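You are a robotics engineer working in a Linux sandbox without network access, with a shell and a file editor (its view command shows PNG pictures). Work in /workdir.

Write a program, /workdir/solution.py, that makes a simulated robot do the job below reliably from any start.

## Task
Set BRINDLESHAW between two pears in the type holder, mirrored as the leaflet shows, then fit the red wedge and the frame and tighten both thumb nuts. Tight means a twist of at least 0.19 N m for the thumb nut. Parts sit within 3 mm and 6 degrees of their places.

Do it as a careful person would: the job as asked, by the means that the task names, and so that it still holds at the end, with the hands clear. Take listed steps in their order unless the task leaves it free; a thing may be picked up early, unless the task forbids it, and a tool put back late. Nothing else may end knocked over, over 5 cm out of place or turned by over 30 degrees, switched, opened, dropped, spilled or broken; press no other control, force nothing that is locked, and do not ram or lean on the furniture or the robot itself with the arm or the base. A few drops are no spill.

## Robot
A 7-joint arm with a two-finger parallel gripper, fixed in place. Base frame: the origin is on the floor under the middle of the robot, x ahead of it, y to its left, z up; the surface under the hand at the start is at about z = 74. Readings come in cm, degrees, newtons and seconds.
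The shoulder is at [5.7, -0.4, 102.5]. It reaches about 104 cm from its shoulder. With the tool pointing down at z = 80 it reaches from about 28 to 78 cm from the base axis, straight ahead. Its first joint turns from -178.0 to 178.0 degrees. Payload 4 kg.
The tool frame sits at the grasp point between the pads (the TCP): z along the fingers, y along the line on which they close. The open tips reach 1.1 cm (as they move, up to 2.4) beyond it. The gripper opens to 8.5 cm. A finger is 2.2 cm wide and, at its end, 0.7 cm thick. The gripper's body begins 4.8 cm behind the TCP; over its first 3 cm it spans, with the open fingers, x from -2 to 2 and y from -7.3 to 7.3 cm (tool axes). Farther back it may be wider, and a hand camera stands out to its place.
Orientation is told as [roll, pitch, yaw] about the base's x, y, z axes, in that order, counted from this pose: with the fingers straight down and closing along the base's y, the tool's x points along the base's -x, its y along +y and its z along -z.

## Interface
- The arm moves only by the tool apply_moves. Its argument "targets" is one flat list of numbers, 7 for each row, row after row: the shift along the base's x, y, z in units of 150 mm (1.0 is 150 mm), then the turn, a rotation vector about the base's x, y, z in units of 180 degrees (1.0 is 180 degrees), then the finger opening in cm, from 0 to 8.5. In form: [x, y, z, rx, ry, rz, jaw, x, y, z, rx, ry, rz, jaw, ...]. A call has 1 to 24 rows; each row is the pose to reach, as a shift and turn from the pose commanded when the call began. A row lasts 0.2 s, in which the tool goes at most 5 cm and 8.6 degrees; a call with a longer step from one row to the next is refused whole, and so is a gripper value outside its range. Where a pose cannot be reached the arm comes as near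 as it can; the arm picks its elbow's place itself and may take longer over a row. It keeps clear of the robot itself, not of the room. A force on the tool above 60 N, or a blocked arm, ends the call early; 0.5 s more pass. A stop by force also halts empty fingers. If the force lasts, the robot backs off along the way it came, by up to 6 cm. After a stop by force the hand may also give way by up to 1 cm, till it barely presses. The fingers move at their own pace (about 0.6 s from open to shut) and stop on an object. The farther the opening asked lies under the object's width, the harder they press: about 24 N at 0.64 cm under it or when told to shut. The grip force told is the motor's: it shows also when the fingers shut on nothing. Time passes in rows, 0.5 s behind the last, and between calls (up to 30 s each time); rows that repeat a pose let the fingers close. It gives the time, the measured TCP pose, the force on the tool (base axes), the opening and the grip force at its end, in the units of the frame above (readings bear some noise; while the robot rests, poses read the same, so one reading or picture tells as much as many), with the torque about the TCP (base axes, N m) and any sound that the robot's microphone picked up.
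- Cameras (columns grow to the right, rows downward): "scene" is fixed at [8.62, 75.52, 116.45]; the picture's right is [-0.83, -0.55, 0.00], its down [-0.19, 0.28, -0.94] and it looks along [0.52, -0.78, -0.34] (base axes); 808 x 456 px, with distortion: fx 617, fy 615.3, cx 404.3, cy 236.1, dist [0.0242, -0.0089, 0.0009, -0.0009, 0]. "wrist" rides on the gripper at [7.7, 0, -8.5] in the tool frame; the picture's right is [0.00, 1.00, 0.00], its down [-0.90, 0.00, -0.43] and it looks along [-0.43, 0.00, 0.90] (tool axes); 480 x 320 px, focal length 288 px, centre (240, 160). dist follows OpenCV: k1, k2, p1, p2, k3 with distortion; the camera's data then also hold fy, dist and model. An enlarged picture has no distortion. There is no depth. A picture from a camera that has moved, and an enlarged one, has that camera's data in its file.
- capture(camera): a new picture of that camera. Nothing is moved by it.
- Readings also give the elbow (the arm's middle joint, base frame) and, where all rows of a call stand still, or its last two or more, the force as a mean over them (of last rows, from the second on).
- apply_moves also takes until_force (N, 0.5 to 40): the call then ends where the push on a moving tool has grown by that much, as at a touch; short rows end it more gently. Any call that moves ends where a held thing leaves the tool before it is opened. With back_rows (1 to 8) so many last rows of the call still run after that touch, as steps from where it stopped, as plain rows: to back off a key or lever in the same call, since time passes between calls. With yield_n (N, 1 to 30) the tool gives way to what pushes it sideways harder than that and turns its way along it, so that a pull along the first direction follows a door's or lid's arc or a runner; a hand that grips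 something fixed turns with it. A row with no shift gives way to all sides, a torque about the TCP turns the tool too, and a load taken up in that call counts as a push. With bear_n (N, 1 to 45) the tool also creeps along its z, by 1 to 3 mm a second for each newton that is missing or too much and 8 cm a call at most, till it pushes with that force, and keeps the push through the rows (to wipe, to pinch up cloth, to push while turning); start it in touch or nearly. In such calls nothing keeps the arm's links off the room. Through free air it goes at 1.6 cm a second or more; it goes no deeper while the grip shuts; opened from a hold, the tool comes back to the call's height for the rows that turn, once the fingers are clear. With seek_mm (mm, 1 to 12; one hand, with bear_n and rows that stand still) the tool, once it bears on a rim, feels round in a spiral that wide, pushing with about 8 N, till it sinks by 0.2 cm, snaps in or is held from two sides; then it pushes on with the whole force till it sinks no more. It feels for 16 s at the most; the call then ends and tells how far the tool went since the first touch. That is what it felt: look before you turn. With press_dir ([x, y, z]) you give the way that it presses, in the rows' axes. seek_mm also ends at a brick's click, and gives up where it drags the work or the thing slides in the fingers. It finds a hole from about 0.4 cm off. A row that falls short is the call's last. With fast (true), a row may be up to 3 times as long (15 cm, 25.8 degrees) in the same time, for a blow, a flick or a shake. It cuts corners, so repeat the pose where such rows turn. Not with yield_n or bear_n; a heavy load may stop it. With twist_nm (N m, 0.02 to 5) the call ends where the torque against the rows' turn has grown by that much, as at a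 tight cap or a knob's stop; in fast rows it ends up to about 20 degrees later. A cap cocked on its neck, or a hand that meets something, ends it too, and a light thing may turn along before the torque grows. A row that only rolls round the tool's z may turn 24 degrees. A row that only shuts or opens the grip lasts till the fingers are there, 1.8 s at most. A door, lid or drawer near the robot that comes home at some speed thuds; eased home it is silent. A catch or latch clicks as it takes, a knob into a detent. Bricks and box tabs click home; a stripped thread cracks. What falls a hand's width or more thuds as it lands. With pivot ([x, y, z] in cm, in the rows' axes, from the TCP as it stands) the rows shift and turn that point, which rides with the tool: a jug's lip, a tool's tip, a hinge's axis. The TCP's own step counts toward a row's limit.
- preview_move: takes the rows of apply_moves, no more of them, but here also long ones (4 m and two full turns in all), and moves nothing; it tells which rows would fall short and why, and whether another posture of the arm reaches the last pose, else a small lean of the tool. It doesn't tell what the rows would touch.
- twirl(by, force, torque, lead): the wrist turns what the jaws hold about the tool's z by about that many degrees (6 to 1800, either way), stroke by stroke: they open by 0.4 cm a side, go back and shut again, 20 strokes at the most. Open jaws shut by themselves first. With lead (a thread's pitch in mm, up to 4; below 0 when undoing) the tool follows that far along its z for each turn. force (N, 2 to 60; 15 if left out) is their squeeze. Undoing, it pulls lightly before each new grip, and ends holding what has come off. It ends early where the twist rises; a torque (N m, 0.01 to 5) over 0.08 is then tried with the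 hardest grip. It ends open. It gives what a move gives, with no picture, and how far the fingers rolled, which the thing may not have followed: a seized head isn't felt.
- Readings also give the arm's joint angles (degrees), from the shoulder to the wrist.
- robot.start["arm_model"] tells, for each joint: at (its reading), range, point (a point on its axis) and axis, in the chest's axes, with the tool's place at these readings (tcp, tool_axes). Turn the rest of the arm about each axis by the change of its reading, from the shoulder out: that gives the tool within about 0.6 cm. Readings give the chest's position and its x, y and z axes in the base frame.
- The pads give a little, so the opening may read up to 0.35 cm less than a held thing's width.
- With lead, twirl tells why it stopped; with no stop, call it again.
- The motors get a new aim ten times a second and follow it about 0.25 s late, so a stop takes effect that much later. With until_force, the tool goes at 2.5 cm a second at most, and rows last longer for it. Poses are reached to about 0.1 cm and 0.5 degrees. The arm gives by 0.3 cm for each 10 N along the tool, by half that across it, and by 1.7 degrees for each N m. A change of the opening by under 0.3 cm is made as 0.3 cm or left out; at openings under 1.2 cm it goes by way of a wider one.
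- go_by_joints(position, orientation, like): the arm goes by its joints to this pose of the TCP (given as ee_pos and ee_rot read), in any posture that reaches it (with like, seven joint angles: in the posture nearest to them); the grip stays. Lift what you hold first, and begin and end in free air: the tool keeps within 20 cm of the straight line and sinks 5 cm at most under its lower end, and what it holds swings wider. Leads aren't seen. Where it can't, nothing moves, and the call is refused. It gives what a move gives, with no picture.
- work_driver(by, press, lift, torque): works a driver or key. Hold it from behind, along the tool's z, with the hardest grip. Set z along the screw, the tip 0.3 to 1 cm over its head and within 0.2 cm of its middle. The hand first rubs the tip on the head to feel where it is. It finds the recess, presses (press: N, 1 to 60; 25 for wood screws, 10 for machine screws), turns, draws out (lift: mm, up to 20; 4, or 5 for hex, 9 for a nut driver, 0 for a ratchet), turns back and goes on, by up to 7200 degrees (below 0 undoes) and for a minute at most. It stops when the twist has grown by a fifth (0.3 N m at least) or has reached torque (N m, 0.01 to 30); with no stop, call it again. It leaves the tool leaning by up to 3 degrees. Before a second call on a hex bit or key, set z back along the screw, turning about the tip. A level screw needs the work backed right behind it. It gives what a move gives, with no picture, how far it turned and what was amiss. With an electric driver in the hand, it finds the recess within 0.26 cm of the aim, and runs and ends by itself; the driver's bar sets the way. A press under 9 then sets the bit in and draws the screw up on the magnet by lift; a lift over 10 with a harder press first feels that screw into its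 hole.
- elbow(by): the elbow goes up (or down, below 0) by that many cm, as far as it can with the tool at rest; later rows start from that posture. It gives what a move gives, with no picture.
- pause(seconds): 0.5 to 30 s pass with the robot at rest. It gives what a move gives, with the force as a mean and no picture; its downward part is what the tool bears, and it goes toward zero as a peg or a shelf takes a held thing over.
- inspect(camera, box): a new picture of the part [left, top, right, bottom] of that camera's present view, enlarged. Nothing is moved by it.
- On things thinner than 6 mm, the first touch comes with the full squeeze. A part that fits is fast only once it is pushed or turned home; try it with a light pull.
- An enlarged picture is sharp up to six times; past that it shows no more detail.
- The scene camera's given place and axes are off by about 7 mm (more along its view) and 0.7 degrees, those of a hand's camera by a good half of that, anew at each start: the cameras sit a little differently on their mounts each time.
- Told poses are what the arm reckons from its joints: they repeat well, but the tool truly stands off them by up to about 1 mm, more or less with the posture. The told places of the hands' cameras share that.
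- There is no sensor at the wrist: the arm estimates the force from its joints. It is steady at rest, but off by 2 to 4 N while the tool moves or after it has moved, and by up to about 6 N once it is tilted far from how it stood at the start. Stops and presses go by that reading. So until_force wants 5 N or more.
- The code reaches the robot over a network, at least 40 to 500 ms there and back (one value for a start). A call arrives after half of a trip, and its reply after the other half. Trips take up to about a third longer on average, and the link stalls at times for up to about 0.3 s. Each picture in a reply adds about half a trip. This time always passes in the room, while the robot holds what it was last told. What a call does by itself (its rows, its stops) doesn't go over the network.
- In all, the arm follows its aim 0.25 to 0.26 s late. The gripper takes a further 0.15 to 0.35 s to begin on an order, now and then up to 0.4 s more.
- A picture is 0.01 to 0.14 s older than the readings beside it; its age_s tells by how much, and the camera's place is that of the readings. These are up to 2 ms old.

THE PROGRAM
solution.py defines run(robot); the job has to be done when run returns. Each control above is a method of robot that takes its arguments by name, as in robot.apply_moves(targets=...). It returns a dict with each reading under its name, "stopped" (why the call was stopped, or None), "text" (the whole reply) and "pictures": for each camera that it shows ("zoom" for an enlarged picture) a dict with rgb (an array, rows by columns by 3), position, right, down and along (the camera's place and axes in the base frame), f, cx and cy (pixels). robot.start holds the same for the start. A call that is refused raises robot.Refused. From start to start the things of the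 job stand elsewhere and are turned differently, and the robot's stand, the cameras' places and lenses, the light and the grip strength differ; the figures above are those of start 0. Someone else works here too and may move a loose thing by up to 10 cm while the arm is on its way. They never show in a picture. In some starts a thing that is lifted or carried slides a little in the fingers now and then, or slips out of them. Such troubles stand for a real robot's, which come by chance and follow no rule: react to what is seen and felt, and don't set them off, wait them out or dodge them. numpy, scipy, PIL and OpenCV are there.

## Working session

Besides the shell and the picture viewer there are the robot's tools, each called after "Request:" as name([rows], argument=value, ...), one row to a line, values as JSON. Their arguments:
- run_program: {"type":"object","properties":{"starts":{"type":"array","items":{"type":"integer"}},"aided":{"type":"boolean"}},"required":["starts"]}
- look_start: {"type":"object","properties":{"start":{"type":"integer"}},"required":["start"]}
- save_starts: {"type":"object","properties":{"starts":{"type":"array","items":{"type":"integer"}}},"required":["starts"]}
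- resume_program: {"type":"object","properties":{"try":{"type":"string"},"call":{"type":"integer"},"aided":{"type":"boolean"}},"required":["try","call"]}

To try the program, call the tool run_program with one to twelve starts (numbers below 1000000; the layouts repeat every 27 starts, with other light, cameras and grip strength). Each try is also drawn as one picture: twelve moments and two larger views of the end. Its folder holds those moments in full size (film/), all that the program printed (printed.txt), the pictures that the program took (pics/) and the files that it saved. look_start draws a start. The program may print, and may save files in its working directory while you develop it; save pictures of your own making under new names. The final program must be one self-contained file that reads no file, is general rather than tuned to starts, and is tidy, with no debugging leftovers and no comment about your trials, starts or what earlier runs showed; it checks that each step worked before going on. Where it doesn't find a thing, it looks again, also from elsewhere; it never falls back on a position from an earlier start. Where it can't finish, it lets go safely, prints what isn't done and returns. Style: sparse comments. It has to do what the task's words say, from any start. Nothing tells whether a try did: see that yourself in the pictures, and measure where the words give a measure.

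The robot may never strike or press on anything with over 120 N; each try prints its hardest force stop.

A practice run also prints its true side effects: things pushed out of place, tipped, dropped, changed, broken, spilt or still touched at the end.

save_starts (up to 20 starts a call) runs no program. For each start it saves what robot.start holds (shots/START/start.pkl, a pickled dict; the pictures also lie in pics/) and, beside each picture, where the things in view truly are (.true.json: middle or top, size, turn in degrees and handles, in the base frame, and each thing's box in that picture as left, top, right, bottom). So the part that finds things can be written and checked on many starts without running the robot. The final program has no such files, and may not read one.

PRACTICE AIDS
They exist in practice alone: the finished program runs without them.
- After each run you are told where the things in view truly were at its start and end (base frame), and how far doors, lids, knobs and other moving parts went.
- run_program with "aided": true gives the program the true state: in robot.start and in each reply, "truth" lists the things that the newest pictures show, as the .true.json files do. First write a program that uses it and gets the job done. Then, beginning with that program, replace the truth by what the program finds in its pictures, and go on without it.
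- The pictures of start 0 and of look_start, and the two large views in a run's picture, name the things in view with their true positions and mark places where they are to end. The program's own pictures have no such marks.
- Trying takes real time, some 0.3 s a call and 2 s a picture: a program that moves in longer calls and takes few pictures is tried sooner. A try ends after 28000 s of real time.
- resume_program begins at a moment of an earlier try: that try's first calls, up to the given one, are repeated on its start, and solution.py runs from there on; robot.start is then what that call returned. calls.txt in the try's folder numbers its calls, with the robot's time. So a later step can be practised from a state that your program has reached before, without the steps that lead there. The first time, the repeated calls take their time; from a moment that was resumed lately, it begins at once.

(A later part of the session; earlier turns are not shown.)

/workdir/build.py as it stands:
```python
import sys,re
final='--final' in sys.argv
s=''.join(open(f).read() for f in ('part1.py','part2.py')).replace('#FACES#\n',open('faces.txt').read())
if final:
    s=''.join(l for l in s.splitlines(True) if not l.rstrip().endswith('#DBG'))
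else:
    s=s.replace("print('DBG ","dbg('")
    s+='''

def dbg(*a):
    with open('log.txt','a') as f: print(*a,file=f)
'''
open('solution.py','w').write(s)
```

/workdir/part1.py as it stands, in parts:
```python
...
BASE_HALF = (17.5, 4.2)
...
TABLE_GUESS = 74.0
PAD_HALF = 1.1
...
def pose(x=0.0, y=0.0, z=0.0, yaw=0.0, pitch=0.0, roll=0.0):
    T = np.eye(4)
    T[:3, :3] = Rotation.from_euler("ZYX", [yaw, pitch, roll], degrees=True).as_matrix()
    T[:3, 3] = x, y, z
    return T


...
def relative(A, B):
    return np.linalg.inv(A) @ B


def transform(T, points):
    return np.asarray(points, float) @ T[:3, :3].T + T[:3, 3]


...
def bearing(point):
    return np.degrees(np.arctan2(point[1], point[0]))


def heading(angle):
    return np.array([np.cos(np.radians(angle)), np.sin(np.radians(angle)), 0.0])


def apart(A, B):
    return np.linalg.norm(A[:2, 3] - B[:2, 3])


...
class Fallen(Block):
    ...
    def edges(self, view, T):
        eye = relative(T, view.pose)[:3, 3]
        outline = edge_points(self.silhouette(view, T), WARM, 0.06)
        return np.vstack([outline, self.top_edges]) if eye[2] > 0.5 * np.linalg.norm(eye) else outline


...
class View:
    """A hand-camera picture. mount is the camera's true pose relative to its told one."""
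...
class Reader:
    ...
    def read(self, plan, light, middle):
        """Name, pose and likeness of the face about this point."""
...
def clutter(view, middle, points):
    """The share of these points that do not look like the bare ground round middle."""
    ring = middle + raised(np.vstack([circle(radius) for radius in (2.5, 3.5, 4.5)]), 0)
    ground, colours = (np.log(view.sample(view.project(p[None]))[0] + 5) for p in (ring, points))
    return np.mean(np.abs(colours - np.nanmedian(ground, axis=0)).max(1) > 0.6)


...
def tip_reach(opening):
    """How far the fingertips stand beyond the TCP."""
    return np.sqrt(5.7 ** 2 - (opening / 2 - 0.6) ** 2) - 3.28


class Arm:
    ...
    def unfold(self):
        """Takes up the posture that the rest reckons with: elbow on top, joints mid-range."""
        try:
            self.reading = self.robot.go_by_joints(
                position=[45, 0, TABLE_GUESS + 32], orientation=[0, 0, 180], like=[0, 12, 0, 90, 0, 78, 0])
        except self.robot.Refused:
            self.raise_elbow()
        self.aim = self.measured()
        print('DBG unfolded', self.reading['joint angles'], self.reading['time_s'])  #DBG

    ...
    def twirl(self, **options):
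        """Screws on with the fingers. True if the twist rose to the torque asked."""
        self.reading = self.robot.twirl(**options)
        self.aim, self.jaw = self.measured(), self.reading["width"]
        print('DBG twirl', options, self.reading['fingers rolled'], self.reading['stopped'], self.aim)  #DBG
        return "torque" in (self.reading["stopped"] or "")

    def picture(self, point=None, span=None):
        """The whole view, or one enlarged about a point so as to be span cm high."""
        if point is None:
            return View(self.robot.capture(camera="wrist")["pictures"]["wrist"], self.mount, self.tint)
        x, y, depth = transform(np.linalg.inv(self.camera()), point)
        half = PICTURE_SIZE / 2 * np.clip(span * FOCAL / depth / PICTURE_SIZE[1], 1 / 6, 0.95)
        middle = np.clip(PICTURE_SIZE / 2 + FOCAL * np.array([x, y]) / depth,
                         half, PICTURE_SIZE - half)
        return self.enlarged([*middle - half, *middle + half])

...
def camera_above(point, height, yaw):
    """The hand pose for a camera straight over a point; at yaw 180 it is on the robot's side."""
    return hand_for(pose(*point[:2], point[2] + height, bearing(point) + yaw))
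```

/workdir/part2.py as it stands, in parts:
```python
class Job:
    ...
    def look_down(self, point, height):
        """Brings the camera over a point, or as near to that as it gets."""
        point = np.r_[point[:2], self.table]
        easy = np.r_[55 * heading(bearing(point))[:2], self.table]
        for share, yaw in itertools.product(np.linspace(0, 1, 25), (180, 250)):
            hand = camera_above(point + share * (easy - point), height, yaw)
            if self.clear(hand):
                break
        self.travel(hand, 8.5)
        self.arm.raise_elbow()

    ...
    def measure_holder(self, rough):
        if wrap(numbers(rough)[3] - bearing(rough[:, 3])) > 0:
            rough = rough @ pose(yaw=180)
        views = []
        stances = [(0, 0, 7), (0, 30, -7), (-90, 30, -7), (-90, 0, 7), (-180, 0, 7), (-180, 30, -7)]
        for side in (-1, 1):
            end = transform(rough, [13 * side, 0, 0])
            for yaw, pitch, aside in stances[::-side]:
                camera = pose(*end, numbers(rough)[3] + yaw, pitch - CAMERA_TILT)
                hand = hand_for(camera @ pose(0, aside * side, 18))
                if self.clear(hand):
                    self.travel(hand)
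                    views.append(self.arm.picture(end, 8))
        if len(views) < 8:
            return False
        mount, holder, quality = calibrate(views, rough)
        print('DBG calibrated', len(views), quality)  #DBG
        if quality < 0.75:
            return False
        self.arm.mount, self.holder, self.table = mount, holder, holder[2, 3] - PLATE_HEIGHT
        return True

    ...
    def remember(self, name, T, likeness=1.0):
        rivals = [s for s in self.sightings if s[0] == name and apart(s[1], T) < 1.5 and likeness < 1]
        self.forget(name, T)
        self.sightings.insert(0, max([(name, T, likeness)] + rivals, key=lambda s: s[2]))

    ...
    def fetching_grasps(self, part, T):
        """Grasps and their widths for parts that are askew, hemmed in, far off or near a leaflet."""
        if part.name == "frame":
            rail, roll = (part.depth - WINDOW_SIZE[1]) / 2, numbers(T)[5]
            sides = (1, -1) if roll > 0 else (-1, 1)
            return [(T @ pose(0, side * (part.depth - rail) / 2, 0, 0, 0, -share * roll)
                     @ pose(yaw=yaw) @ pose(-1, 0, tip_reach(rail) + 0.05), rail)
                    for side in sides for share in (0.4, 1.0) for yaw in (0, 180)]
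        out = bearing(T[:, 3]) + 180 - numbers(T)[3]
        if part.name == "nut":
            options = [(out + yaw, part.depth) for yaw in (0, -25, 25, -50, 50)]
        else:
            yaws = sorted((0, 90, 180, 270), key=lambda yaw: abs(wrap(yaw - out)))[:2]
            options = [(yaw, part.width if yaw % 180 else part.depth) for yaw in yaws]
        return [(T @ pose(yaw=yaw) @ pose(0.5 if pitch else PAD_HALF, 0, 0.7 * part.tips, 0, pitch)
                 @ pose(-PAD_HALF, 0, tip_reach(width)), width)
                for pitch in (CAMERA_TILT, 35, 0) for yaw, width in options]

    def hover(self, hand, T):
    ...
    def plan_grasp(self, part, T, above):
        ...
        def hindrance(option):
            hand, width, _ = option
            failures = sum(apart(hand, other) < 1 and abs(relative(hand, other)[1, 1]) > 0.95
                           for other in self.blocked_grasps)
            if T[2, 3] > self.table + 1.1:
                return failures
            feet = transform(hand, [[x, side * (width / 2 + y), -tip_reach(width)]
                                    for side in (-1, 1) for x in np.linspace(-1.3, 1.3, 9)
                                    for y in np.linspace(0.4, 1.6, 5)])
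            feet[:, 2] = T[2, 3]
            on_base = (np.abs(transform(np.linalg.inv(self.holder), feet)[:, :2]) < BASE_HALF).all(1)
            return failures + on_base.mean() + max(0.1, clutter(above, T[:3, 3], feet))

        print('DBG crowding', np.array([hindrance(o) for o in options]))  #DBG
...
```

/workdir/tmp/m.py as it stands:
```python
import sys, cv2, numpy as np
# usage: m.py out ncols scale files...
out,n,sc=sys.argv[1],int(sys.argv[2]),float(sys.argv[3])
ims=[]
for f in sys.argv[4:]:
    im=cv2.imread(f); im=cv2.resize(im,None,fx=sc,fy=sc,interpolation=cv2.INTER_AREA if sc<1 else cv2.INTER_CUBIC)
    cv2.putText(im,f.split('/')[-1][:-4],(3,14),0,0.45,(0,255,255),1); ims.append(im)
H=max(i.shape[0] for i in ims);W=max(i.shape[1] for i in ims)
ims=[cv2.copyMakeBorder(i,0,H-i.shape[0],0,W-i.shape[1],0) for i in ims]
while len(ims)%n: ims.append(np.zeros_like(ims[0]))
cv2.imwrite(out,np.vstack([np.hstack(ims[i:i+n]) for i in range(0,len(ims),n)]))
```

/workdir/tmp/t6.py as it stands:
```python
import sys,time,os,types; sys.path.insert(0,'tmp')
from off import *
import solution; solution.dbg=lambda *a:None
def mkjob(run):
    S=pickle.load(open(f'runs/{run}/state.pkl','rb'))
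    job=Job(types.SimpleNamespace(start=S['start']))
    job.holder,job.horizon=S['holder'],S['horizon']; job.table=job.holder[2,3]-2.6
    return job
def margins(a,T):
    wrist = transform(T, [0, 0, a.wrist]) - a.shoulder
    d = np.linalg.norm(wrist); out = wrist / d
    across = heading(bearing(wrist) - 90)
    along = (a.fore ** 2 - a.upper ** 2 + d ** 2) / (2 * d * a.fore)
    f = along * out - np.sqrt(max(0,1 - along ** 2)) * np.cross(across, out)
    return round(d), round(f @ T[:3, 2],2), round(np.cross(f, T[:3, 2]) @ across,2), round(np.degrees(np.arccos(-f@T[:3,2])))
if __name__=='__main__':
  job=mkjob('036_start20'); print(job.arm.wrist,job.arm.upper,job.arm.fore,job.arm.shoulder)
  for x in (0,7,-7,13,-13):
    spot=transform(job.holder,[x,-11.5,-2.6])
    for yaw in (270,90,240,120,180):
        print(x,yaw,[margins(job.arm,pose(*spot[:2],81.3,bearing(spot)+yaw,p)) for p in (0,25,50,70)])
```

```bash
cd /workdir && for s in 21 22; do echo == $s; grep -nE "TROUBLE|fallen|resting|unfolded|candidates|not seen|examine (I|wedge|failed)" runs/041_start$s/log.txt | cut -c1-200; done; for s in 19 20 21 22 23 25 26; do echo == $s; grep -E "^nut|^twirl" runs/041_start$s/log.txt | tail -4 | cut -c1-170; done
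```

```text
== 21
1:unfolded [-2.5, 11.5, -2.7, 91.0, 0.3, 77.6, -0.2] 8.1
8:seen I(55,28) S(59,21) B(64,19) D(53,23) H(68,30) W(63,32) O(66,24) A(57,34) *(61,26) nut(81,6) frame(72,-12) fallen nut(58,-8) T(54,-36) nut(76,-34) R(60,-38) M(65,-40) wedge(52,-41) fallen nut(76,
35:TROUBLE R left the fingers 162.3 [ 59.56 -37.74  82.62 246.6    0.     0.  ] [-39.4, 59.5, -11.3, 50.8, 10.3, 70.6, 96.8]
41:TROUBLE R left the fingers 183.2 [ 56.31 -23.95  82.55 256.5   -0.3    0.  ] [-32.7, 46.7, -13.3, 79.6, 12.1, 54.9, 93.0]
43:not seen from above R [ 56.31 -23.95  73.94   0.    -0.     0.  ]
44:fallen [ 58.81 -31.32  73.94  90.    -0.     0.  ] 2.45 2.1700000000000004
45:fallen [ 58.83 -31.36  73.94  90.    -0.     0.  ] 2.45 2.0300000000000002
47:fetch fallen 2.0 32.6 [ 58.86 -31.38  77.47  90.    -0.2    0.1 ]
50:fallen [ 50.1   -9.98  73.94 168.69  -0.     0.  ] 2.4175100708007813 2.142947578430176
51:resting [(197, [-1, 0, 0]), (81, [1, 0, 0]), (80, [1, 0, 0]), (75, [-1, 0, 0]), (55, [0, 1, 0]), (-24, [0, 0, -1]), (-25, [0, 0, -1]), (-34, [0, 0, -1])]
70:examine I [55.34 28.09 74.47 65.64 -0.    0.  ] 0.72
74:TROUBLE I left the fingers 329.1 [ 61.5  -14.39  82.13 270.5    0.2    0.  ] [-34.0, 54.6, -39.2, 74.9, 35.3, 62.7, 81.2]
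77:not seen from above I [ 61.5  -14.39  73.94   0.    -0.     0.  ]
79:fallen [ 61.75 -11.91  73.94 114.23  -0.     0.  ] 2.339316558837891 2.218030872344971
81:fallen [ 61.76 -12.05  73.94 113.2   -0.     0.  ] 2.3770544052124025 2.2391826248168947
83:fetch fallen 2.35 32.6 [ 61.75 -12.06  79.15 203.     0.    -0.2 ]
87:fallen [ 50.12 -10.02  73.94  79.99  -0.     0.  ] 2.3732348251342774 2.08533037185669
88:resting [(180, [1, 0, 0]), (176, [1, 0, 0]), (161, [-1, 0, 0]), (159, [-1, 0, 0]), (76, [0, -1, 0]), (75, [0, -1, 0]), (39, [0, 1, 0]), (33, [0, 1, 0])]
95:examine I [ 49.96 -10.    74.03  78.55  -0.     0.  ] 0.72
99:TROUBLE I left the fingers 429.7 [ 61.44 -14.32  82.1  270.3   -0.2    0.1 ] [-34.5, 55.0, -40.8, 75.3, 37.1, 63.0, 79.6]
102:not seen from above I [ 61.44 -14.32  73.94   0.    -0.     0.  ]
104:fallen [ 61.57 -13.42  73.94 180.    -0.     0.  ] 1.8900000000000001 0.8400000000000001
106:fetch fallen 0.93 32.6 [ 61.79 -13.42  79.26 180.1   -0.1   -0.1 ]
110:fallen [ 48.73  -9.76  73.94 167.47  -0.     0.  ] 2.416103096008301 1.0114782238006592
111:resting [(209, [1, 0, 0]), (208, [1, 0, 0]), (154, [-1, 0, 0]), (154, [-1, 0, 0]), (68, [0, 0, -1]), (67, [0, 0, -1]), (-37, [0, 0, 1]), (-38, [0, 0, 1])]
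116:fallen [ 50.    -9.93  73.94 108.43  -0.     0.  ] 2.394274024963379 1.0661173248291016
117:resting [(150, [-1, 0, 0]), (149, [-1, 0, 0]), (99, [1, 0, 0]), (98, [1, 0, 0]), (41, [0, 0, -1]), (39, [0, 0, -1]), (-25, [0, 0, 1]), (-26, [0, 0, 1])]
124:examine I [ 49.95  -9.97  73.99 168.88  -0.     0.  ] 0.72
262:examine wedge [ 52.26 -41.45  74.54 158.77  -0.     0.  ] 0.96
== 22
1:unfolded [-0.2, 11.5, 0.0, 90.9, 0.0, 77.8, -0.1] 7.9
8:seen I(40,24) H(48,34) W(43,31) A(38,29) O(50,29) B(53,24) S(48,21) D(43,19) *(45,26) frame(62,-8) frame(62,-10) nut(71,-6) nut(72,-30) fallen nut(71,-7) M(63,-41) wedge(53,-48) N(64,-52) *(59,-53) 
43:examine I [ 40.42  23.68  74.47 113.76  -0.     0.  ] 0.98
114:unfolded [-159.6, -11.4, -130.4, 98.7, -8.9, 74.3, -73.3] 374.4
116:unfolded [-161.0, -13.4, -141.7, 94.9, -8.4, 74.9, 110.8] 384.3
124:unfolded [-2.1, 11.4, -2.4, 91.1, 0.5, 77.5, -0.3] 408.1
167:TROUBLE W left the fingers 516.6 [ 42.74  31.37  82.63 285.     0.    -0.1 ] [41.0, 38.0, 1.0, 96.5, -0.9, 45.6, 65.5]
195:unfolded [-150.2, -14.3, -117.2, 98.6, -13.1, 75.2, -68.7] 600.1
197:unfolded [-154.1, -11.9, -149.5, 95.6, -6.1, 74.2, 95.5] 610.0
205:unfolded [-2.9, 11.4, -3.0, 91.1, 0.3, 77.4, 0.0] 633.8
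208:examine wedge [  52.71  -47.8    74.44 -174.95   -0.      0.  ] 1.0
211:TROUBLE wedge left the fingers 650.5 [ 45.21  -4.71  82.7  254.6   -0.5    0.4 ] [-15.9, 30.6, -12.8, 113.9, 11.9, 36.4, 69.9]
213:fallen [ 45.28 -10.54  73.99 131.19  -0.     0.  ] 2.0520987701416016 2.0191735839843754
214:fallen [ 45.3  -10.64  73.99 131.99  -0.     0.  ] 2.015944004058838 2.015944004058838
216:fetch fallen 0.81 0.0 [ 45.32 -10.66  77.84 222.     0.3    0.  ]
217:TROUBLE the fingers did not close on the fallen wedge 668.4 [ 45.32 -10.66  77.84 222.     0.3    0.  ] [-19.3, 37.2, -5.7, 113.4, 6.9, 29.8, 50.7]
219:fallen [ 45.3  -10.65  73.99 130.6   -0.     0.  ] 2.0212896537780765 2.0212896537780765
221:fetch fallen 0.71 0.1 [ 45.24 -10.65  77.84 130.7   -0.2   -0.2 ]
222:TROUBLE the fingers did not close on the fallen wedge 687.8 [ 45.24 -10.65  77.84 130.7   -0.2   -0.2 ] [-10.4, 36.9, 7.3, 113.9, -9.3, 29.9, -25.0]
225:fallen [ 45.28 -10.65  73.99 131.19  -0.     0.  ] 2.0191735839843754 2.006003589630127
227:fetch fallen 0.87 0.1 [ 45.3  -10.61  77.81 221.2    0.2    0.1 ]
228:TROUBLE the fingers did not close on the fallen wedge 710.5 [ 45.3  -10.61  77.81 221.2    0.2    0.1 ] [-24.5, 38.0, -13.2, 113.1, 16.3, 30.7, 41.0]
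231:fallen [ 45.29 -10.67  73.99 131.63  -0.     0.  ] 2.017416534423828 2.017416534423828
233:fetch fallen 0.84 0.0 [ 45.34 -10.66  77.84 131.7   -0.1    0.  ]
234:TROUBLE the fingers did not close on the fallen wedge 730.7 [ 45.34 -10.66  77.84 131.7   -0.1    0.  ] [-14.8, 36.9, 0.8, 113.5, -1.0, 29.7, -31.9]
237:fallen [ 45.29 -10.67  73.99 131.19  -0.     0.  ] 2.0257586479187015 2.0257586479187015
239:fetch fallen 0.93 0.2 [ 45.22 -10.71  77.83 221.     0.     0.  ]
240:TROUBLE the fingers did not close on the fallen wedge 753.1 [ 45.22 -10.71  77.83 221.     0.     0.  ] [-29.2, 38.9, -19.7, 113.2, 23.6, 31.8, 34.2]
243:fallen [ 45.28 -10.68  73.99  41.99  -0.     0.  ] 2.021147193908692 2.015944004058838
245:fetch fallen 0.78 0.1 [ 45.35 -10.64  77.83 132.1   -0.1    0.1 ]
246:TROUBLE the fingers did not close on the fallen wedge 773.1 [ 45.35 -10.64  77.83 132.1   -0.1    0.1 ] [-19.1, 37.2, -5.4, 113.2, 6.5, 30.0, -38.8]
249:fallen [ 45.3  -10.67  73.99  41.19  -0.     0.  ] 2.0191737174987794 2.0125886535644533
251:fetch fallen 2.01 43.0 [ 45.04 -10.89  76.6   41.19   0.     0.  ]
255:fallen [ 39.98 -10.06  73.99  75.96  -0.     0.  ] 2.0224117088317874 2.005434150695801
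256:resting [(108, [0, 1, 0]), (107, [0, 1, 0]), (33, [-1, 0, 0]), (33, [-1, 0, 0]), (7, [1, 0, 0]), (6, [1, 0, 0]), (-13, [0, -1, 0]), (-13, [0, -1, 0])]
260:unfolded [-2.3, 11.4, -2.5, 91.1, 0.4, 77.5, -0.4] 863.5
261:fallen [ 39.83 -10.02  73.99  15.26  -0.     0.  ] 2.0407492446899416 2.028470325469971
262:resting [(199, [0, -1, 0]), (199, [0, -1, 0]), (59, [-1, 0, 0]), (59, [-1, 0, 0]), (58, [1, 0, 0]), (58, [1, 0, 0]), (-24, [0, 1, 0]), (-24, [0, 1, 0])]
267:fallen [ 39.92 -10.07  73.99 165.96  -0.     0.  ] 2.1072992324829105 1.173537006378174
268:resting [(167, [0, 0, 1]), (166, [0, 0, 1]), (62, [0, 0, -1]), (61, [0, 0, -1]), (-4, [1, 0, 0]), (-4, [1, 0, 0]), (-11, [-1, 0, 0]), (-11, [-1, 0, 0])]
271:unfolded [-1.0, 11.4, -1.0, 91.1, 0.2, 77.5, -0.2] 951.5
272:examine wedge [  40.     -9.95   74.23 -103.67   -0.      0.  ] 0.96
336:unfolded [-150.5, -14.0, -118.6, 98.5, -12.7, 75.2, 20.5] 1280.3
== 19
nut [-0.04 -0.01  0.09  0.   -0.18 -0.01] 0.96
twirl {'by': 1080, 'force': 15, 'torque': 0.15, 'lead': 1.0} 219.0 the twist at the wrist rose to the torque asked for [ 51.49   4.    79.78 157.1    0.1    0.1 ]
nut [ 0.01 -0.05  0.02  0.    0.21  0.09] 0.79
twirl {'by': 120, 'force': 60, 'torque': 0.4} 41.0 the twist at the wrist rose to the torque asked for [ 51.46   4.02  79.66 152.4    0.     0.1 ]
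== 20
nut [-0.04 -0.04  0.08  0.   -0.12  0.1 ] 0.96
twirl {'by': 1080, 'force': 15, 'torque': 0.15, 'lead': 1.0} 219.0 the twist at the wrist rose to the torque asked for [ 51.43   4.02  79.84 153.7   -0.3    0.3 ]
nut [-0.03 -0.02  0.02  0.   -0.03 -0.19] 0.79
twirl {'by': 120, 'force': 60, 'torque': 0.4} 1.0 the twist at the wrist rose to the torque asked for [ 51.37   4.06  79.74 145.6   -0.3    0.  ]
== 21
twirl {'by': 1080, 'force': 15, 'torque': 0.15, 'lead': 1.0} 425.0 the twist at the wrist rose to the torque asked for [ 61.51   4.03  79.77 154.     0.1    0.4 ]
nut [ 0.02 -0.05  0.04 -0.    0.02  0.27] 0.84
twirl {'by': 120, 'force': 60, 'torque': 0.4} 120.0 None [61.46  4.   79.66 34.1  -0.2   0.1 ]
twirl {'by': 90, 'force': 60, 'torque': 0.22} 29.0 the twist at the wrist rose to the torque asked for [61.44  4.   79.75  1.    0.3   0.1 ]
== 22
nut [-0.01 -0.    0.08  0.   -0.15  0.08] 0.9
twirl {'by': 1080, 'force': 15, 'torque': 0.15, 'lead': 1.0} 405.0 the twist at the wrist rose to the torque asked for [ 51.43   3.97  79.76 164.4    0.    -0.5 ]
nut [ 0.03  0.   -0.06 -0.    0.11 -0.39] 0.77
twirl {'by': 120, 'force': 60, 'torque': 0.4} 29.0 the twist at the wrist rose to the torque asked for [ 51.45   3.96  79.78 129.2    0.1    0.  ]
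== 23
nut [-0.01 -0.02  0.12  0.    0.11  0.31] 0.88
twirl {'by': 1080, 'force': 15, 'torque': 0.15, 'lead': 1.0} 219.0 the twist at the wrist rose to the torque asked for [ 51.43   9.05  79.76 168.2    0.1    0.5 ]
nut [-0.03  0.01  0.05  0.   -0.21 -0.1 ] 0.83
twirl {'by': 120, 'force': 60, 'torque': 0.4} 11.0 the twist at the wrist rose to the torque asked for [ 51.51   9.01  79.79 147.     0.3    0.2 ]
== 25
nut [-0.02 -0.03  0.1  -0.   -0.14  0.32] 0.88
twirl {'by': 1080, 'force': 15, 'torque': 0.15, 'lead': 1.0} 218.0 the twist at the wrist rose to the torque asked for [ 51.51  -6.    79.84 158.3    0.3    0.3 ]
nut [-0.    0.    0.01  0.    0.1  -0.4 ] 0.79
twirl {'by': 120, 'force': 60, 'torque': 0.4} 59.0 the twist at the wrist rose to the torque asked for [ 51.47  -6.02  79.7  117.7    0.    -0.2 ]
== 26
nut [-0.03 -0.03  0.14 -0.    0.06  0.12] 0.93
twirl {'by': 1080, 'force': 15, 'torque': 0.15, 'lead': 1.0} 399.0 the twist at the wrist rose to the torque asked for [ 51.47   4.03  79.75 167.6   -0.4    0.5 ]
nut [-0.03 -0.02  0.07  0.   -0.07 -0.2 ] 0.76
twirl {'by': 120, 'force': 60, 'torque': 0.4} 41.0 the twist at the wrist rose to the torque asked for [ 51.5    4.02  79.73 158.9   -0.1    0.2 ]
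```

View /workdir/runs/041_start22/film.png

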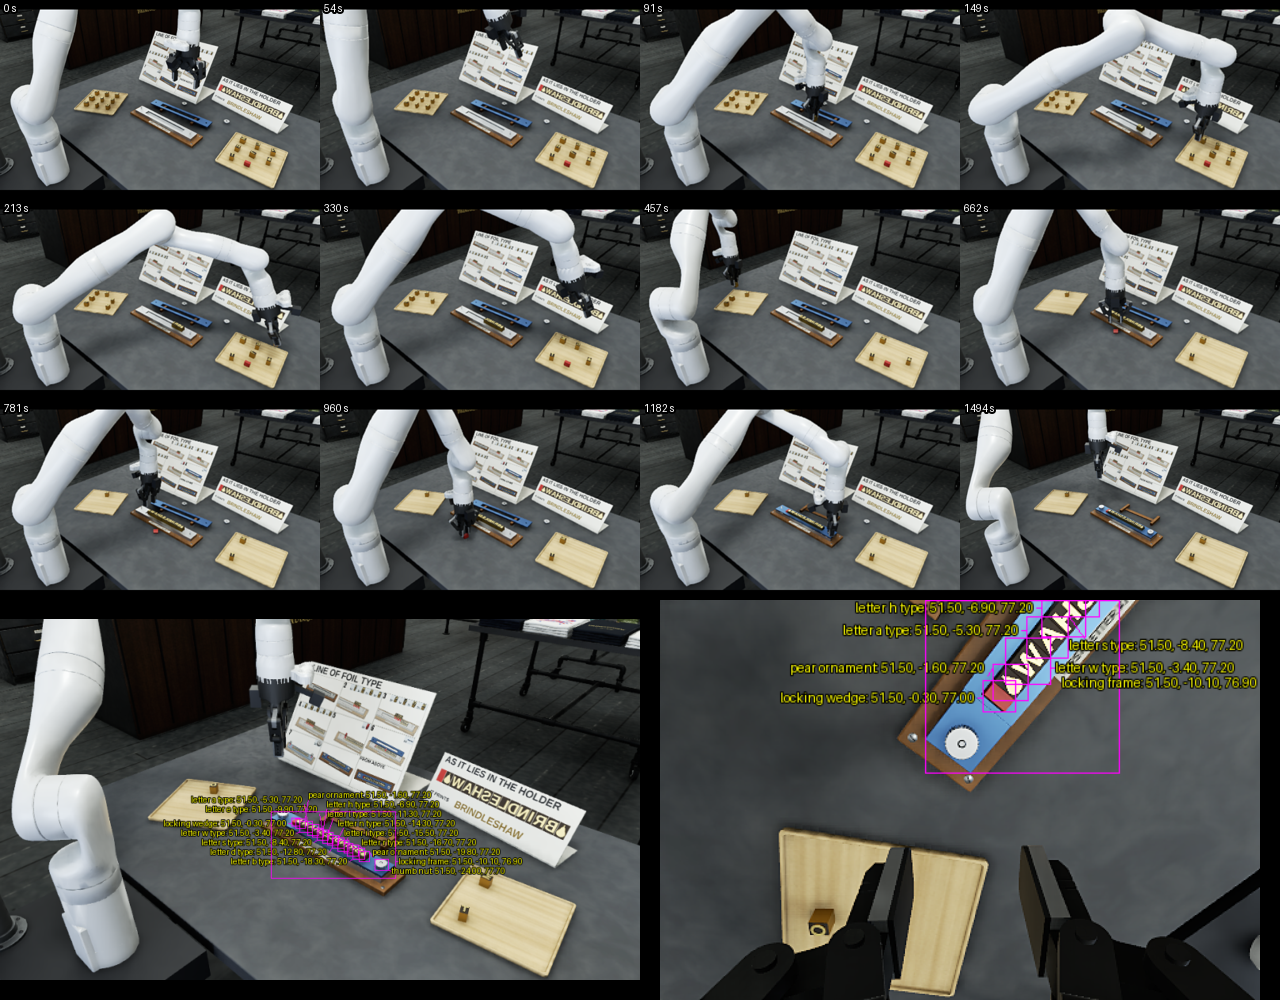

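```bash
cd /workdir && grep -nE "inspect|capture" runs/041_start21/calls.txt | awk '{print}' | sed -n '60,110p' | cut -c1-110; ls runs/041_start21/pics | wc -l; ls runs/041_start21/pics | sed -n '150,160p'
```

```text
187:187 313.3 s inspect
189:189 316.3 s inspect
196:196 327.8 s inspect
200:200 331.5 s inspect
203:203 337.0 s inspect
206:206 339.5 s inspect
209:209 342.0 s inspect
222:222 364.9 s inspect
225:225 371.7 s inspect
227:227 374.6 s inspect
229:229 378.1 s inspect
231:231 381.6 s inspect
246:246 411.1 s inspect
249:249 413.6 s inspect
251:251 417.9 s inspect
258:258 428.3 s inspect
262:262 432.1 s inspect
265:265 437.6 s inspect
268:268 440.2 s inspect
281:281 461.8 s inspect
283:283 466.3 s inspect
285:285 469.8 s inspect
287:287 473.3 s inspect
290:290 481.2 s inspect
304:304 514.4 s inspect
307:307 520.9 s inspect
309:309 524.4 s inspect
311:311 528.0 s inspect
313:313 531.5 s inspect
331:331 571.1 s inspect
334:334 573.5 s inspect
336:336 575.7 s inspect
343:343 587.0 s inspect
351:351 599.7 s inspect
353:353 603.0 s inspect
355:355 605.0 s inspect
357:357 607.4 s inspect
363:363 617.9 s inspect
370:370 630.8 s inspect
373:373 636.3 s inspect
375:375 640.0 s inspect
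382:382 652.7 s inspect
390:390 665.2 s inspect
393:393 669.9 s inspect
395:395 673.1 s inspect
402:402 684.1 s inspect
410:410 696.6 s inspect
414:414 703.6 s inspect
416:416 705.9 s inspect
423:423 719.0 s inspect
431:431 731.4 s inspect
340
288_zoom.png
290_zoom.json
290_zoom.png
298_zoom.json
298_zoom.png
302_zoom.json
302_zoom.png
305_zoom.json
305_zoom.png
308_zoom.json
308_zoom.png
```

```bash
cd /workdir/runs/041_start21/pics && ls *.png | sed -n '40,66p' | tr '\n' ' '; python3 /workdir/tmp/m.py /workdir/tmp/I.png 4 0.65 $(ls *.png | sed -n '44,63p')
```

```text
099_zoom.png 107_zoom.png 117_zoom.png 120_zoom.png 122_zoom.png 130_zoom.png 133_zoom.png 135_zoom.png 144_zoom.png 147_zoom.png 149_zoom.png 151_zoom.png 165_zoom.png 167_zoom.png 170_zoom.png 172_zoom.png 175_zoom.png 195_zoom.png 198_zoom.png 200_zoom.png 209_zoom.png 218_zoom.png 221_zoom.png 223_zoom.png 231_zoom.png 235_zoom.png 239_zoom.png 
```

View /workdir/tmp/I.png

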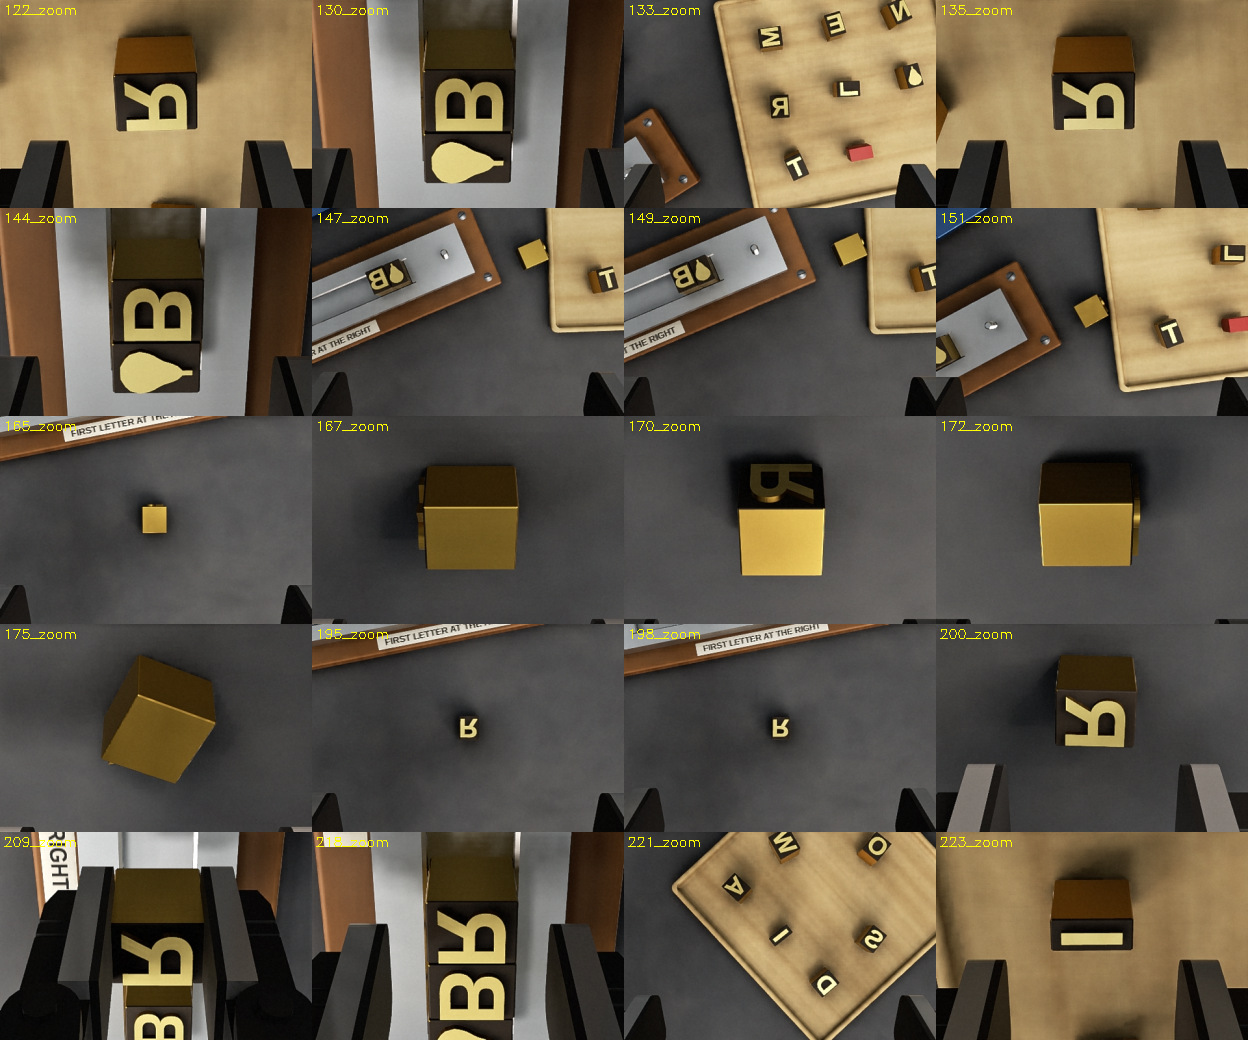

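```bash
cd /workdir && python3 - <<'E'
def sub(f, a, b):
    s=open(f).read(); assert s.count(a)==1,(f,a,s.count(a)); open(f,'w').write(s.replace(a,b))
sub('part2.py','''        return [(T @ pose(yaw=yaw) @ pose(0.5 if pitch else PAD_HALF, 0, 0.7 * part.tips, 0, pitch)
                 @ pose(-PAD_HALF, 0, tip_reach(width)), width)
                for pitch in (CAMERA_TILT, 35, 0) for yaw, width in options]
''','''        stances = ((0.5, CAMERA_TILT), (0.5, 35), (1.1, 0), (1.7, 0), (0.5, 0))
        return [(T @ pose(yaw=yaw) @ pose(edge, 0, 0.7 * part.tips, 0, pitch)
                 @ pose(-PAD_HALF, 0, tip_reach(width)), width)
                for edge, pitch in stances for yaw, width in options]
''')
sub('part2.py','''            failures = sum(apart(hand, other) < 1 and abs(relative(hand, other)[1, 1]) > 0.95
''','''            failures = sum(apart(hand, other) < 0.5 and abs(relative(hand, other)[1, 1]) > 0.95
''')
sub('part2.py','''            on_base = (np.abs(transform(np.linalg.inv(self.holder), feet)[:, :2]) < BASE_HALF).all(1)
            return failures + on_base.mean() + max(0.1, clutter(above, T[:3, 3], feet))
''','''            on_base = np.abs(transform(np.linalg.inv(self.holder), feet)[:, :2]) < BASE_HALF
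            return failures + 0.5 * on_base.all(1).any() + max(0.1, clutter(above, T[:3, 3], feet))
''')
sub('part2.py','''"""Grasps and their widths for parts that are askew, hemmed in, far off or near a leaflet."""''','''"""Grasps, with their widths, for parts that are askew, hemmed in or hard to reach."""''')
sub('part2.py','''        rivals = [s for s in self.sightings if s[0] == name and apart(s[1], T) < 1.5 and likeness < 1]
''','''        rivals = [s for s in self.sightings
                  if s[0] == name and apart(s[1], T) < 1.5 and likeness < 1]
''')
sub('part2.py','''        stances = [(0, 0, 7), (0, 30, -7), (-90, 30, -7), (-90, 0, 7), (-180, 0, 7), (-180, 30, -7)]
''','''        stances = [(0, 0, 7), (0, 30, -7), (-90, 30, -7),
                   (-90, 0, 7), (-180, 0, 7), (-180, 30, -7)]
''')
sub('part1.py','''        return np.vstack([outline, self.top_edges]) if eye[2] > 0.5 * np.linalg.norm(eye) else outline
''','''        face_shows = eye[2] > 0.5 * np.linalg.norm(eye)
        return np.vstack([outline, self.top_edges]) if face_shows else outline
''')
sub('part1.py','''            self.reading = self.robot.go_by_joints(
                position=[45, 0, TABLE_GUESS + 32], orientation=[0, 0, 180], like=[0, 12, 0, 90, 0, 78, 0])
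''','''            self.reading = self.robot.go_by_joints(position=[45, 0, TABLE_GUESS + 32],
                                                   orientation=[0, 0, 180],
                                                   like=[0, 12, 0, 90, 0, 78, 0])
''')
sub('part1.py','''            return View(self.robot.capture(camera="wrist")["pictures"]["wrist"], self.mount, self.tint)
''','''            reply = self.robot.capture(camera="wrist")
            return View(reply["pictures"]["wrist"], self.mount, self.tint)
''')
E
python3 build.py --final && awk 'length>100 {print FILENAME": "FNR": "length}' solution.py; wc solution.py; python3 -m pyflakes solution.py 2>&1 | head; python3 - <<'E'
import ast,re
s=open('/workdir/solution.py').read()
t=ast.parse(s)
names=set()
for n in ast.walk(t):
    if isinstance(n,(ast.FunctionDef,ast.ClassDef)): names.add(n.name)
for n in t.body:
    if isinstance(n,ast.Assign):
        for x in n.targets:
            if isinstance(x,ast.Name): names.add(x.id)
for n in ast.walk(t):
    if isinstance(n,ast.Attribute) and isinstance(n.ctx,ast.Store): names.add(n.attr)
print([n for n in names if len(re.findall(r'\b'+n+r'\b',s))<2])
E
sed -n 36,70p solution.py | cut -c1-110; sed -n '/^def calibrate/,/def read/p' solution.py
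```

```text
 1539  8271 70178 solution.py
python3.13: No module named pyflakes
[]
FRAME_VIEW = (100, 0, 380, 187)

# Width of each sort, and the outline of its face as seen from above, in 0.01 mm.
FACES = {
    "*": (1.37, "-63,807 -61,590 -191,472 -334,127 -467,-67 -534,-232 -561,-370 -489,-589 "
                "-376,-696 -165,-806 163,-808 375,-697 488,-594 564,-366 518,-177 465,-66 323,148 "
                "238,374 184,474 62,595 63,809"),
    "A": (1.67, "-187,734 -719,-733 -399,-733 -275,-361 212,-359 268,-360 397,-732 717,-733 "
                "183,733 / -2,459 198,-121 -201,-120"),
    "B": (1.55, "-446,631 -515,559 -561,454 -568,290 -510,156 -426,82 -337,43 -504,-19 -584,-97 "
                "-628,-172 -651,-276 -648,-384 -622,-476 -565,-571 -443,-666 -256,-724 -2,-734 "
                "651,-734 652,733 572,734 -145,732 -329,693 / -329,-239 -295,-167 -231,-123 "
                "-125,-92 333,-92 332,-494 -100,-492 -202,-477 -273,-440 -319,-373 -329,-316 / "
                "334,492 333,147 -71,148 -184,180 -245,256 -244,393 -169,470 -51,492"),
    "D": (1.55, "-429,569 -524,468 -581,366 -625,256 -652,85 -649,-99 -620,-247 -567,-384 "
                "-473,-525 -307,-652 -103,-721 108,-732 653,-732 654,733 118,735 -94,718 -291,658 "
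                "/ 337,484 337,-485 23,-480 -59,-461 -150,-416 -238,-331 -307,-202 -340,7 "
                "-307,218 -235,345 -118,437 36,479"),
    "E": (1.44, "-557,733 -555,483 281,484 281,134 -494,135 -494,-116 282,-115 279,-482 -598,-481 "
                "-599,-733 601,-733 599,733"),
    "H": (1.50, "-626,734 -626,-731 -307,-732 -309,-109 310,-109 308,-733 628,-731 628,733 "
                "308,734 310,155 -308,156 -306,735"),
    "I": (0.90, "-160,734 -158,-732 159,-731 160,734"),
    "L": (1.34, "550,735 227,735 230,-485 -547,-482 -549,-731 548,-732"),
    "M": (1.73, "-745,733 -749,-610 -746,-736 -456,-736 -458,339 -116,-738 120,-734 461,352 "
                "457,-735 747,-736 746,732 325,733 -1,-301 -324,734"),
    "N": (1.50, "-629,733 -627,-734 -258,-733 344,339 341,-734 625,-732 627,732 267,732 -346,-353 "
                "-339,732"),
    "O": (1.72, "-188,741 -350,693 -489,611 -593,504 -670,372 -711,256 -742,81 -736,-97 -712,-241 "
                "-657,-384 -589,-494 -485,-602 -345,-686 -187,-739 5,-755 147,-745 278,-716 "
                "396,-666 504,-591 601,-488 672,-361 724,-200 743,26 728,176 700,299 656,405 "
                "600,498 505,600 345,697 170,745 -27,757 / -48,502 130,488 271,419 372,285 "
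                "419,104 415,-130 350,-310 275,-401 184,-465 34,-503 -152,-482 -297,-388 "
                "-382,-240 -416,-44 -402,171 -329,350 -205,459"),
    "R": (1.60, "677,734 -183,732 -372,679 -512,581 -578,462 -599,370 -606,271 -587,155 -544,64 "
def calibrate(views, holder):
    """The camera's true mount and the holder's pose, from views of the holder."""
    slack = np.array([0.5, 0.5, 0.5, 0.6, 0.6, 0.6, 1, 1, 1, 2, 0.3])
    x = np.zeros(len(slack))

    def apply(x):
        values = x * slack
        mount = pose(*values[:6])
        for view in views:
            view.pose = view.told @ mount
        return mount, holder @ pose(*values[6:10]), values[10]

    for reach in (1.0, 0.7, 0.5, 0.3, 0.15, 0.1):
        T = apply(x)[1]
        matches = [Match(view, PARTS["holder"], T, reach) for view in views]

        def errors(x):
            state = apply(x)[1:]
            return np.concatenate([m.errors(*state) for m in matches])

        x = solve(errors, x, 0.25 * reach)
    mount, T, spread = apply(x)
    return mount, T, agreement(matches, T, spread, 0.06)


class Reader:
    """Tells sorts by their faces, at any turn."""

    CELL, HALF, PLAY = 0.07, 19, 4

    def __init__(self):
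        side, fine = 2 * self.HALF + 1, 4
        self.labels, faces, masks = [], [], []

        def draw(loops, yaw):
            canvas = np.zeros((side * fine,) * 2, np.uint8)
            turn = pose(yaw=yaw)[:2, :2].T * fine / self.CELL
            cv2.fillPoly(canvas, [np.round(loop @ turn + (side * fine - 1) / 2).astype(np.int32)
                                  for loop in loops], 255)
            return cv2.resize(canvas, (side, side), interpolation=cv2.INTER_AREA) / 255

        for name in FACES:
            part = PARTS[name]
            for yaw in range(0, part.turn, 5):
                mask = draw([rectangle(part.width - 0.1, 1.8)], yaw).ravel() > 0.5
                face = cv2.GaussianBlur(draw(part.outline, yaw), (0, 0), 0.7).ravel()
                face = (face - face[mask].mean()) * mask
                self.labels.append((name, yaw))
                faces.append(face / np.linalg.norm(face))
                masks.append(mask)
        self.faces, self.masks = np.float32(faces).T, np.float32(masks).T

    def read(self, plan, light, middle):
```

```bash
cd /workdir && sed -n '104,126p' runs/041_start22/log.txt | cut -c1-170; echo; sed -n '328,338p' runs/041_start22/log.txt | cut -c1-170; grep -c unfolded runs/041*/log.txt runs/036*/log.txt
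```

```text
gripped E 2.01 31.9 [ 63.91 -46.29  77.65 100.83  25.5    0.  ] [-0.6, 0.3, 0.7] 339.5
held E [-0.03 -0.01 -0.01 -0.23  0.02  0.01] 1.05 tight 1.0  346.5
 bring 1.0 True [ 0.01  0.04  0.97 -0.41  0.02  0.28] [0.9, -1.5, -1.3]
 bring -0.8 False [0.07 0.03 0.   0.09 0.02 0.28] [0.2, -2.2, -1.2]
elbow [-85.4, -6.9, -58.8, 138.6, -29.4, 22.3, 36.5] [-0.02 -0.03 -0.01 -0.11 -0.    0.  ]
crowding [0.1 0.1 0.1 0.1 0.1 0.1]
examine E [39.95 -9.96 73.93 75.87 -0.    0.  ] 1.0
crowding [0.1 0.1 0.1 0.1 0.1 0.1]
gripped E 2.01 30.8 [ 39.84 -10.41  77.19  75.87   0.     0.  ] [0.0, 0.3, -2.3] 368.4
elbow [-159.6, -11.4, -130.4, 98.7, -8.9, 74.3, -73.3] [-0.06 -0.07 -0.02 -0.27  0.    0.2 ]
unfolded [-159.6, -11.4, -130.4, 98.7, -8.9, 74.3, -73.3] 374.4
elbow [-161.0, -13.4, -141.7, 94.9, -8.4, 74.9, 110.8] [ 0.02  0.05 -0.   -0.03 -0.1  -0.2 ]
unfolded [-161.0, -13.4, -141.7, 94.9, -8.4, 74.9, 110.8] 384.3
held E [ 0.02  0.07 -0.22 -0.23 -0.1  -0.04] 1.05 tight 1.0  386.5
 bring 2.9 True [ 0.02  0.01  2.9   0.23 -0.2   0.06] [0.4, 0.5, -2.8]
 bring 1.0 True [ 0.03  0.01  1.    0.23 -0.2   0.06] [-0.4, -0.1, -2.6]
 bring 0.15 True [-0.    0.02  0.12  0.23 -0.2   0.06] [-0.4, -0.8, -2.3]
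 bring 0.15 True [ 0.01  0.    0.12  0.23 -0.3   0.06] [0.2, -0.4, -2.4]
 bring -0.5 False [-0.    0.01  0.1   0.23 -0.2   0.06] [-0.1, -0.5, -1.5]
set E [-0.05 -0.05  0.    0.51 -0.    0.  ] 1.0
unfolded [-2.1, 11.4, -2.4, 91.1, 0.5, 77.5, -0.3] 408.1
elbow [-8.1, 37.3, -20.3, 106.7, -22.5, 37.8, 103.4] [ 0.01 -0.02 -0.01 -0.12  0.3   0.  ]
way up [ 1.48 11.95]

 bring 1.0 True [ 0.09 -0.02  1.05 -0.09  0.12 -0.19] [0.7, -0.6, -1.0]
 bring -0.8 False [ 0.06 -0.05  0.08 -0.09  0.12 -0.19] [1.0, -1.6, -0.9]
elbow [-94.5, -9.2, -64.8, 138.7, -37.3, 24.5, 45.5] [-0.   -0.02 -0.04 -0.11  0.1  -0.2 ]
crowding [0.1 0.1 0.1 0.1 0.1 0.1 0.1 0.1 0.1 0.1 0.1 0.1 0.1 0.1 0.1 0.1]
examine nut [39.92 -9.99 73.96  0.   -0.    0.  ] 0.95
crowding [0.1 0.1 0.1 0.1 0.1 0.1 0.1 0.1 0.1 0.1 0.1 0.1 0.1 0.1 0.1 0.1]
gripped nut 2.57 31.4 [ 39.92  -9.99  76.59 165.95   0.     0.  ] [0.5, -1.0, -1.8] 1275.1
elbow [-150.5, -14.0, -118.6, 98.5, -12.7, 75.2, 20.5] [ 0.01 -0.05  0.01  0.05 -0.1  -0.1 ]
unfolded [-150.5, -14.0, -118.6, 98.5, -12.7, 75.2, 20.5] 1280.3
held nut [ 0.02 -0.01  0.04  0.    0.11  0.11] 0.94 tight 0.89  1284.5
 bring 1.4 True [ 0.06  0.02  1.38 -0.22  0.06  0.3 ] [0.2, -0.4, -1.3]
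runs/041_start19/log.txt:1
runs/041_start20/log.txt:2
runs/041_start21/log.txt:1
runs/041_start22/log.txt:10
runs/041_start23/log.txt:5
runs/041_start25/log.txt:1
runs/041_start26/log.txt:1
runs/036_start15/log.txt:0
runs/036_start16/log.txt:0
runs/036_start17/log.txt:0
runs/036_start20/log.txt:0
runs/036_start23/log.txt:0
runs/036_start26/log.txt:0
```

```bash
cd /workdir && python3 build.py && cat > tmp/t8.py <<'E'
import sys; sys.path.insert(0,'tmp')
from t6 import *
job=mkjob('041_start22'); a=job.arm
def sh(T):
    wrist = transform(T, [0, 0, a.wrist]) - a.shoulder
    d = np.linalg.norm(wrist); out = wrist / d
    across = heading(bearing(wrist) - 90)
    along = (a.fore ** 2 - a.upper ** 2 + d ** 2) / (2 * d * a.fore)
    f = along * out - np.sqrt(max(0,1 - along ** 2)) * np.cross(across, out)
    u = (wrist - a.fore*f)/a.upper
    return int(round(d)), int(round(np.degrees(np.arcsin(u@heading(bearing(wrist))))))
for h in (21,31,40,47):
  for yaw in (180,250):
    print(h,yaw,[(r,)+sh(camera_above(np.array([r,0,74]),h,yaw)) for r in (38,41,44,48,50,52,55,61)])
for z in (77,82,104): print(z,[(r,)+sh(pose(r,0,z,180)) for r in (36,40,45,50)])
E
python3 tmp/t8.py; grep -h "^elbow" runs/041*/log.txt | awk -F'[][,]' '{print int($3/5)*5}' | sort -n | uniq -c
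```

```text
21 180 [(38, 18, 15), (41, 21, 17), (44, 23, 18), (48, 27, 21), (50, 29, 22), (52, 31, 24), (55, 34, 26), (61, 40, 31)]
21 250 [(38, 32, 25), (41, 35, 27), (44, 37, 29), (48, 41, 32), (50, 42, 33), (52, 44, 35), (55, 47, 37), (61, 53, 43)]
31 180 [(38, 25, -10), (41, 27, -5), (44, 29, -1), (48, 32, 5), (50, 34, 7), (52, 35, 9), (55, 38, 13), (61, 43, 20)]
31 250 [(38, 36, 11), (41, 39, 14), (44, 41, 17), (48, 44, 21), (50, 46, 23), (52, 47, 25), (55, 50, 28), (61, 55, 35)]
40 180 [(38, 32, -19), (41, 34, -15), (44, 36, -10), (48, 38, -4), (50, 40, -1), (52, 41, 1), (55, 43, 5), (61, 48, 13)]
40 250 [(38, 42, 3), (41, 44, 6), (44, 46, 10), (48, 49, 15), (50, 50, 17), (52, 52, 19), (55, 54, 23), (61, 59, 30)]
47 180 [(38, 39, -22), (41, 40, -18), (44, 41, -13), (48, 44, -7), (50, 45, -5), (52, 46, -2), (55, 48, 2), (61, 52, 10)]
47 250 [(38, 47, 0), (41, 49, 3), (44, 51, 7), (48, 53, 12), (50, 55, 14), (52, 56, 17), (55, 58, 21), (61, 63, 29)]
77 [(36, 31, 32), (40, 34, 34), (45, 39, 37), (50, 44, 40)]
82 [(36, 32, 23), (40, 36, 26), (45, 40, 30), (50, 45, 35)]
104 [(36, 44, 0), (40, 47, 5), (45, 51, 12), (50, 55, 19)]
      1 -40
      8 -10
     11 -5
     15 0
     16 5
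     36 10
     14 15
     17 20
     12 25
     10 30
     14 35
     12 40
      2 45
      1 50
      1 55
```

```bash
cd /workdir && python3 - <<'E'
def sub(f, a, b):
    s=open(f).read(); assert s.count(a)==1,(f,a,s.count(a)); open(f,'w').write(s.replace(a,b))
sub('part2.py','''        for share, yaw in itertools.product(np.linspace(0, 1, 25), (180, 250)):
''','''        cramped = height < 35 and np.hypot(*point[:2]) < 50
        yaws = (250,) if cramped else (180, 250)
        for share, yaw in itertools.product(np.linspace(0, 1, 25), yaws):
''')
E
python3 build.py && python3 -c "import solution" && cat > tmp/chk.sh <<'E'
#!/bin/bash
# usage: chk.sh RUNNO  -> short summary of the dev logs
for d in /workdir/runs/$1_start*; do
  echo "$(basename $d): unf $(grep -c unfolded $d/log.txt) trouble $(grep -c TROUBLE $d/log.txt) blocked $(grep -ciE '^(frame )?blocked' $d/log.txt) cand $(grep -c candidates $d/log.txt) fetch $(grep -c 'fetch fallen' $d/log.txt) exfail $(grep -c 'examine failed' $d/log.txt) | $(grep -B1 -A1 "'torque': 0.4" $d/log.txt | grep -E "^nut|0.4\}|0.22\}" | sed -E "s/twirl.*'torque': ([0-9.]+)\} ([0-9.]+) (None|the twist).*/T\1:\2:\3/; s/nut \[ *[-0-9.]+ +[-0-9.]+ +([-0-9.]+).*/h\1/" | tr '\n' ' ')"
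done
E
chmod +x tmp/chk.sh; tmp/chk.sh 041
```

```text
041_start19: unf 1 trouble 0 blocked 0 cand 0 fetch 0 exfail 0 | h0.02 T0.4:120.0:None T0.22:13.0:the twist h0.02 T0.4:41.0:the twist 
041_start20: unf 2 trouble 2 blocked 0 cand 1 fetch 1 exfail 1 | h0.01 T0.4:62.0:the twist h0.02 T0.4:1.0:the twist 
041_start21: unf 1 trouble 4 blocked 0 cand 0 fetch 3 exfail 0 | h0.02 T0.4:120.0:None T0.22:11.0:the twist h0.04 T0.4:120.0:None T0.22:29.0:the twist 
041_start22: unf 10 trouble 8 blocked 0 cand 0 fetch 7 exfail 0 | h0.03 T0.4:41.0:the twist h-0.06 T0.4:29.0:the twist 
041_start23: unf 5 trouble 0 blocked 0 cand 0 fetch 0 exfail 0 | h0.05 T0.4:120.0:None T0.22:31.0:the twist h0.05 T0.4:11.0:the twist 
041_start25: unf 1 trouble 1 blocked 0 cand 0 fetch 0 exfail 0 | h0. T0.4:1.0:the twist h0.01 T0.4:59.0:the twist 
041_start26: unf 1 trouble 2 blocked 0 cand 0 fetch 1 exfail 0 | h0.04 T0.4:120.0:None T0.22:2.0:the twist h0.07 T0.4:41.0:the twist 
```

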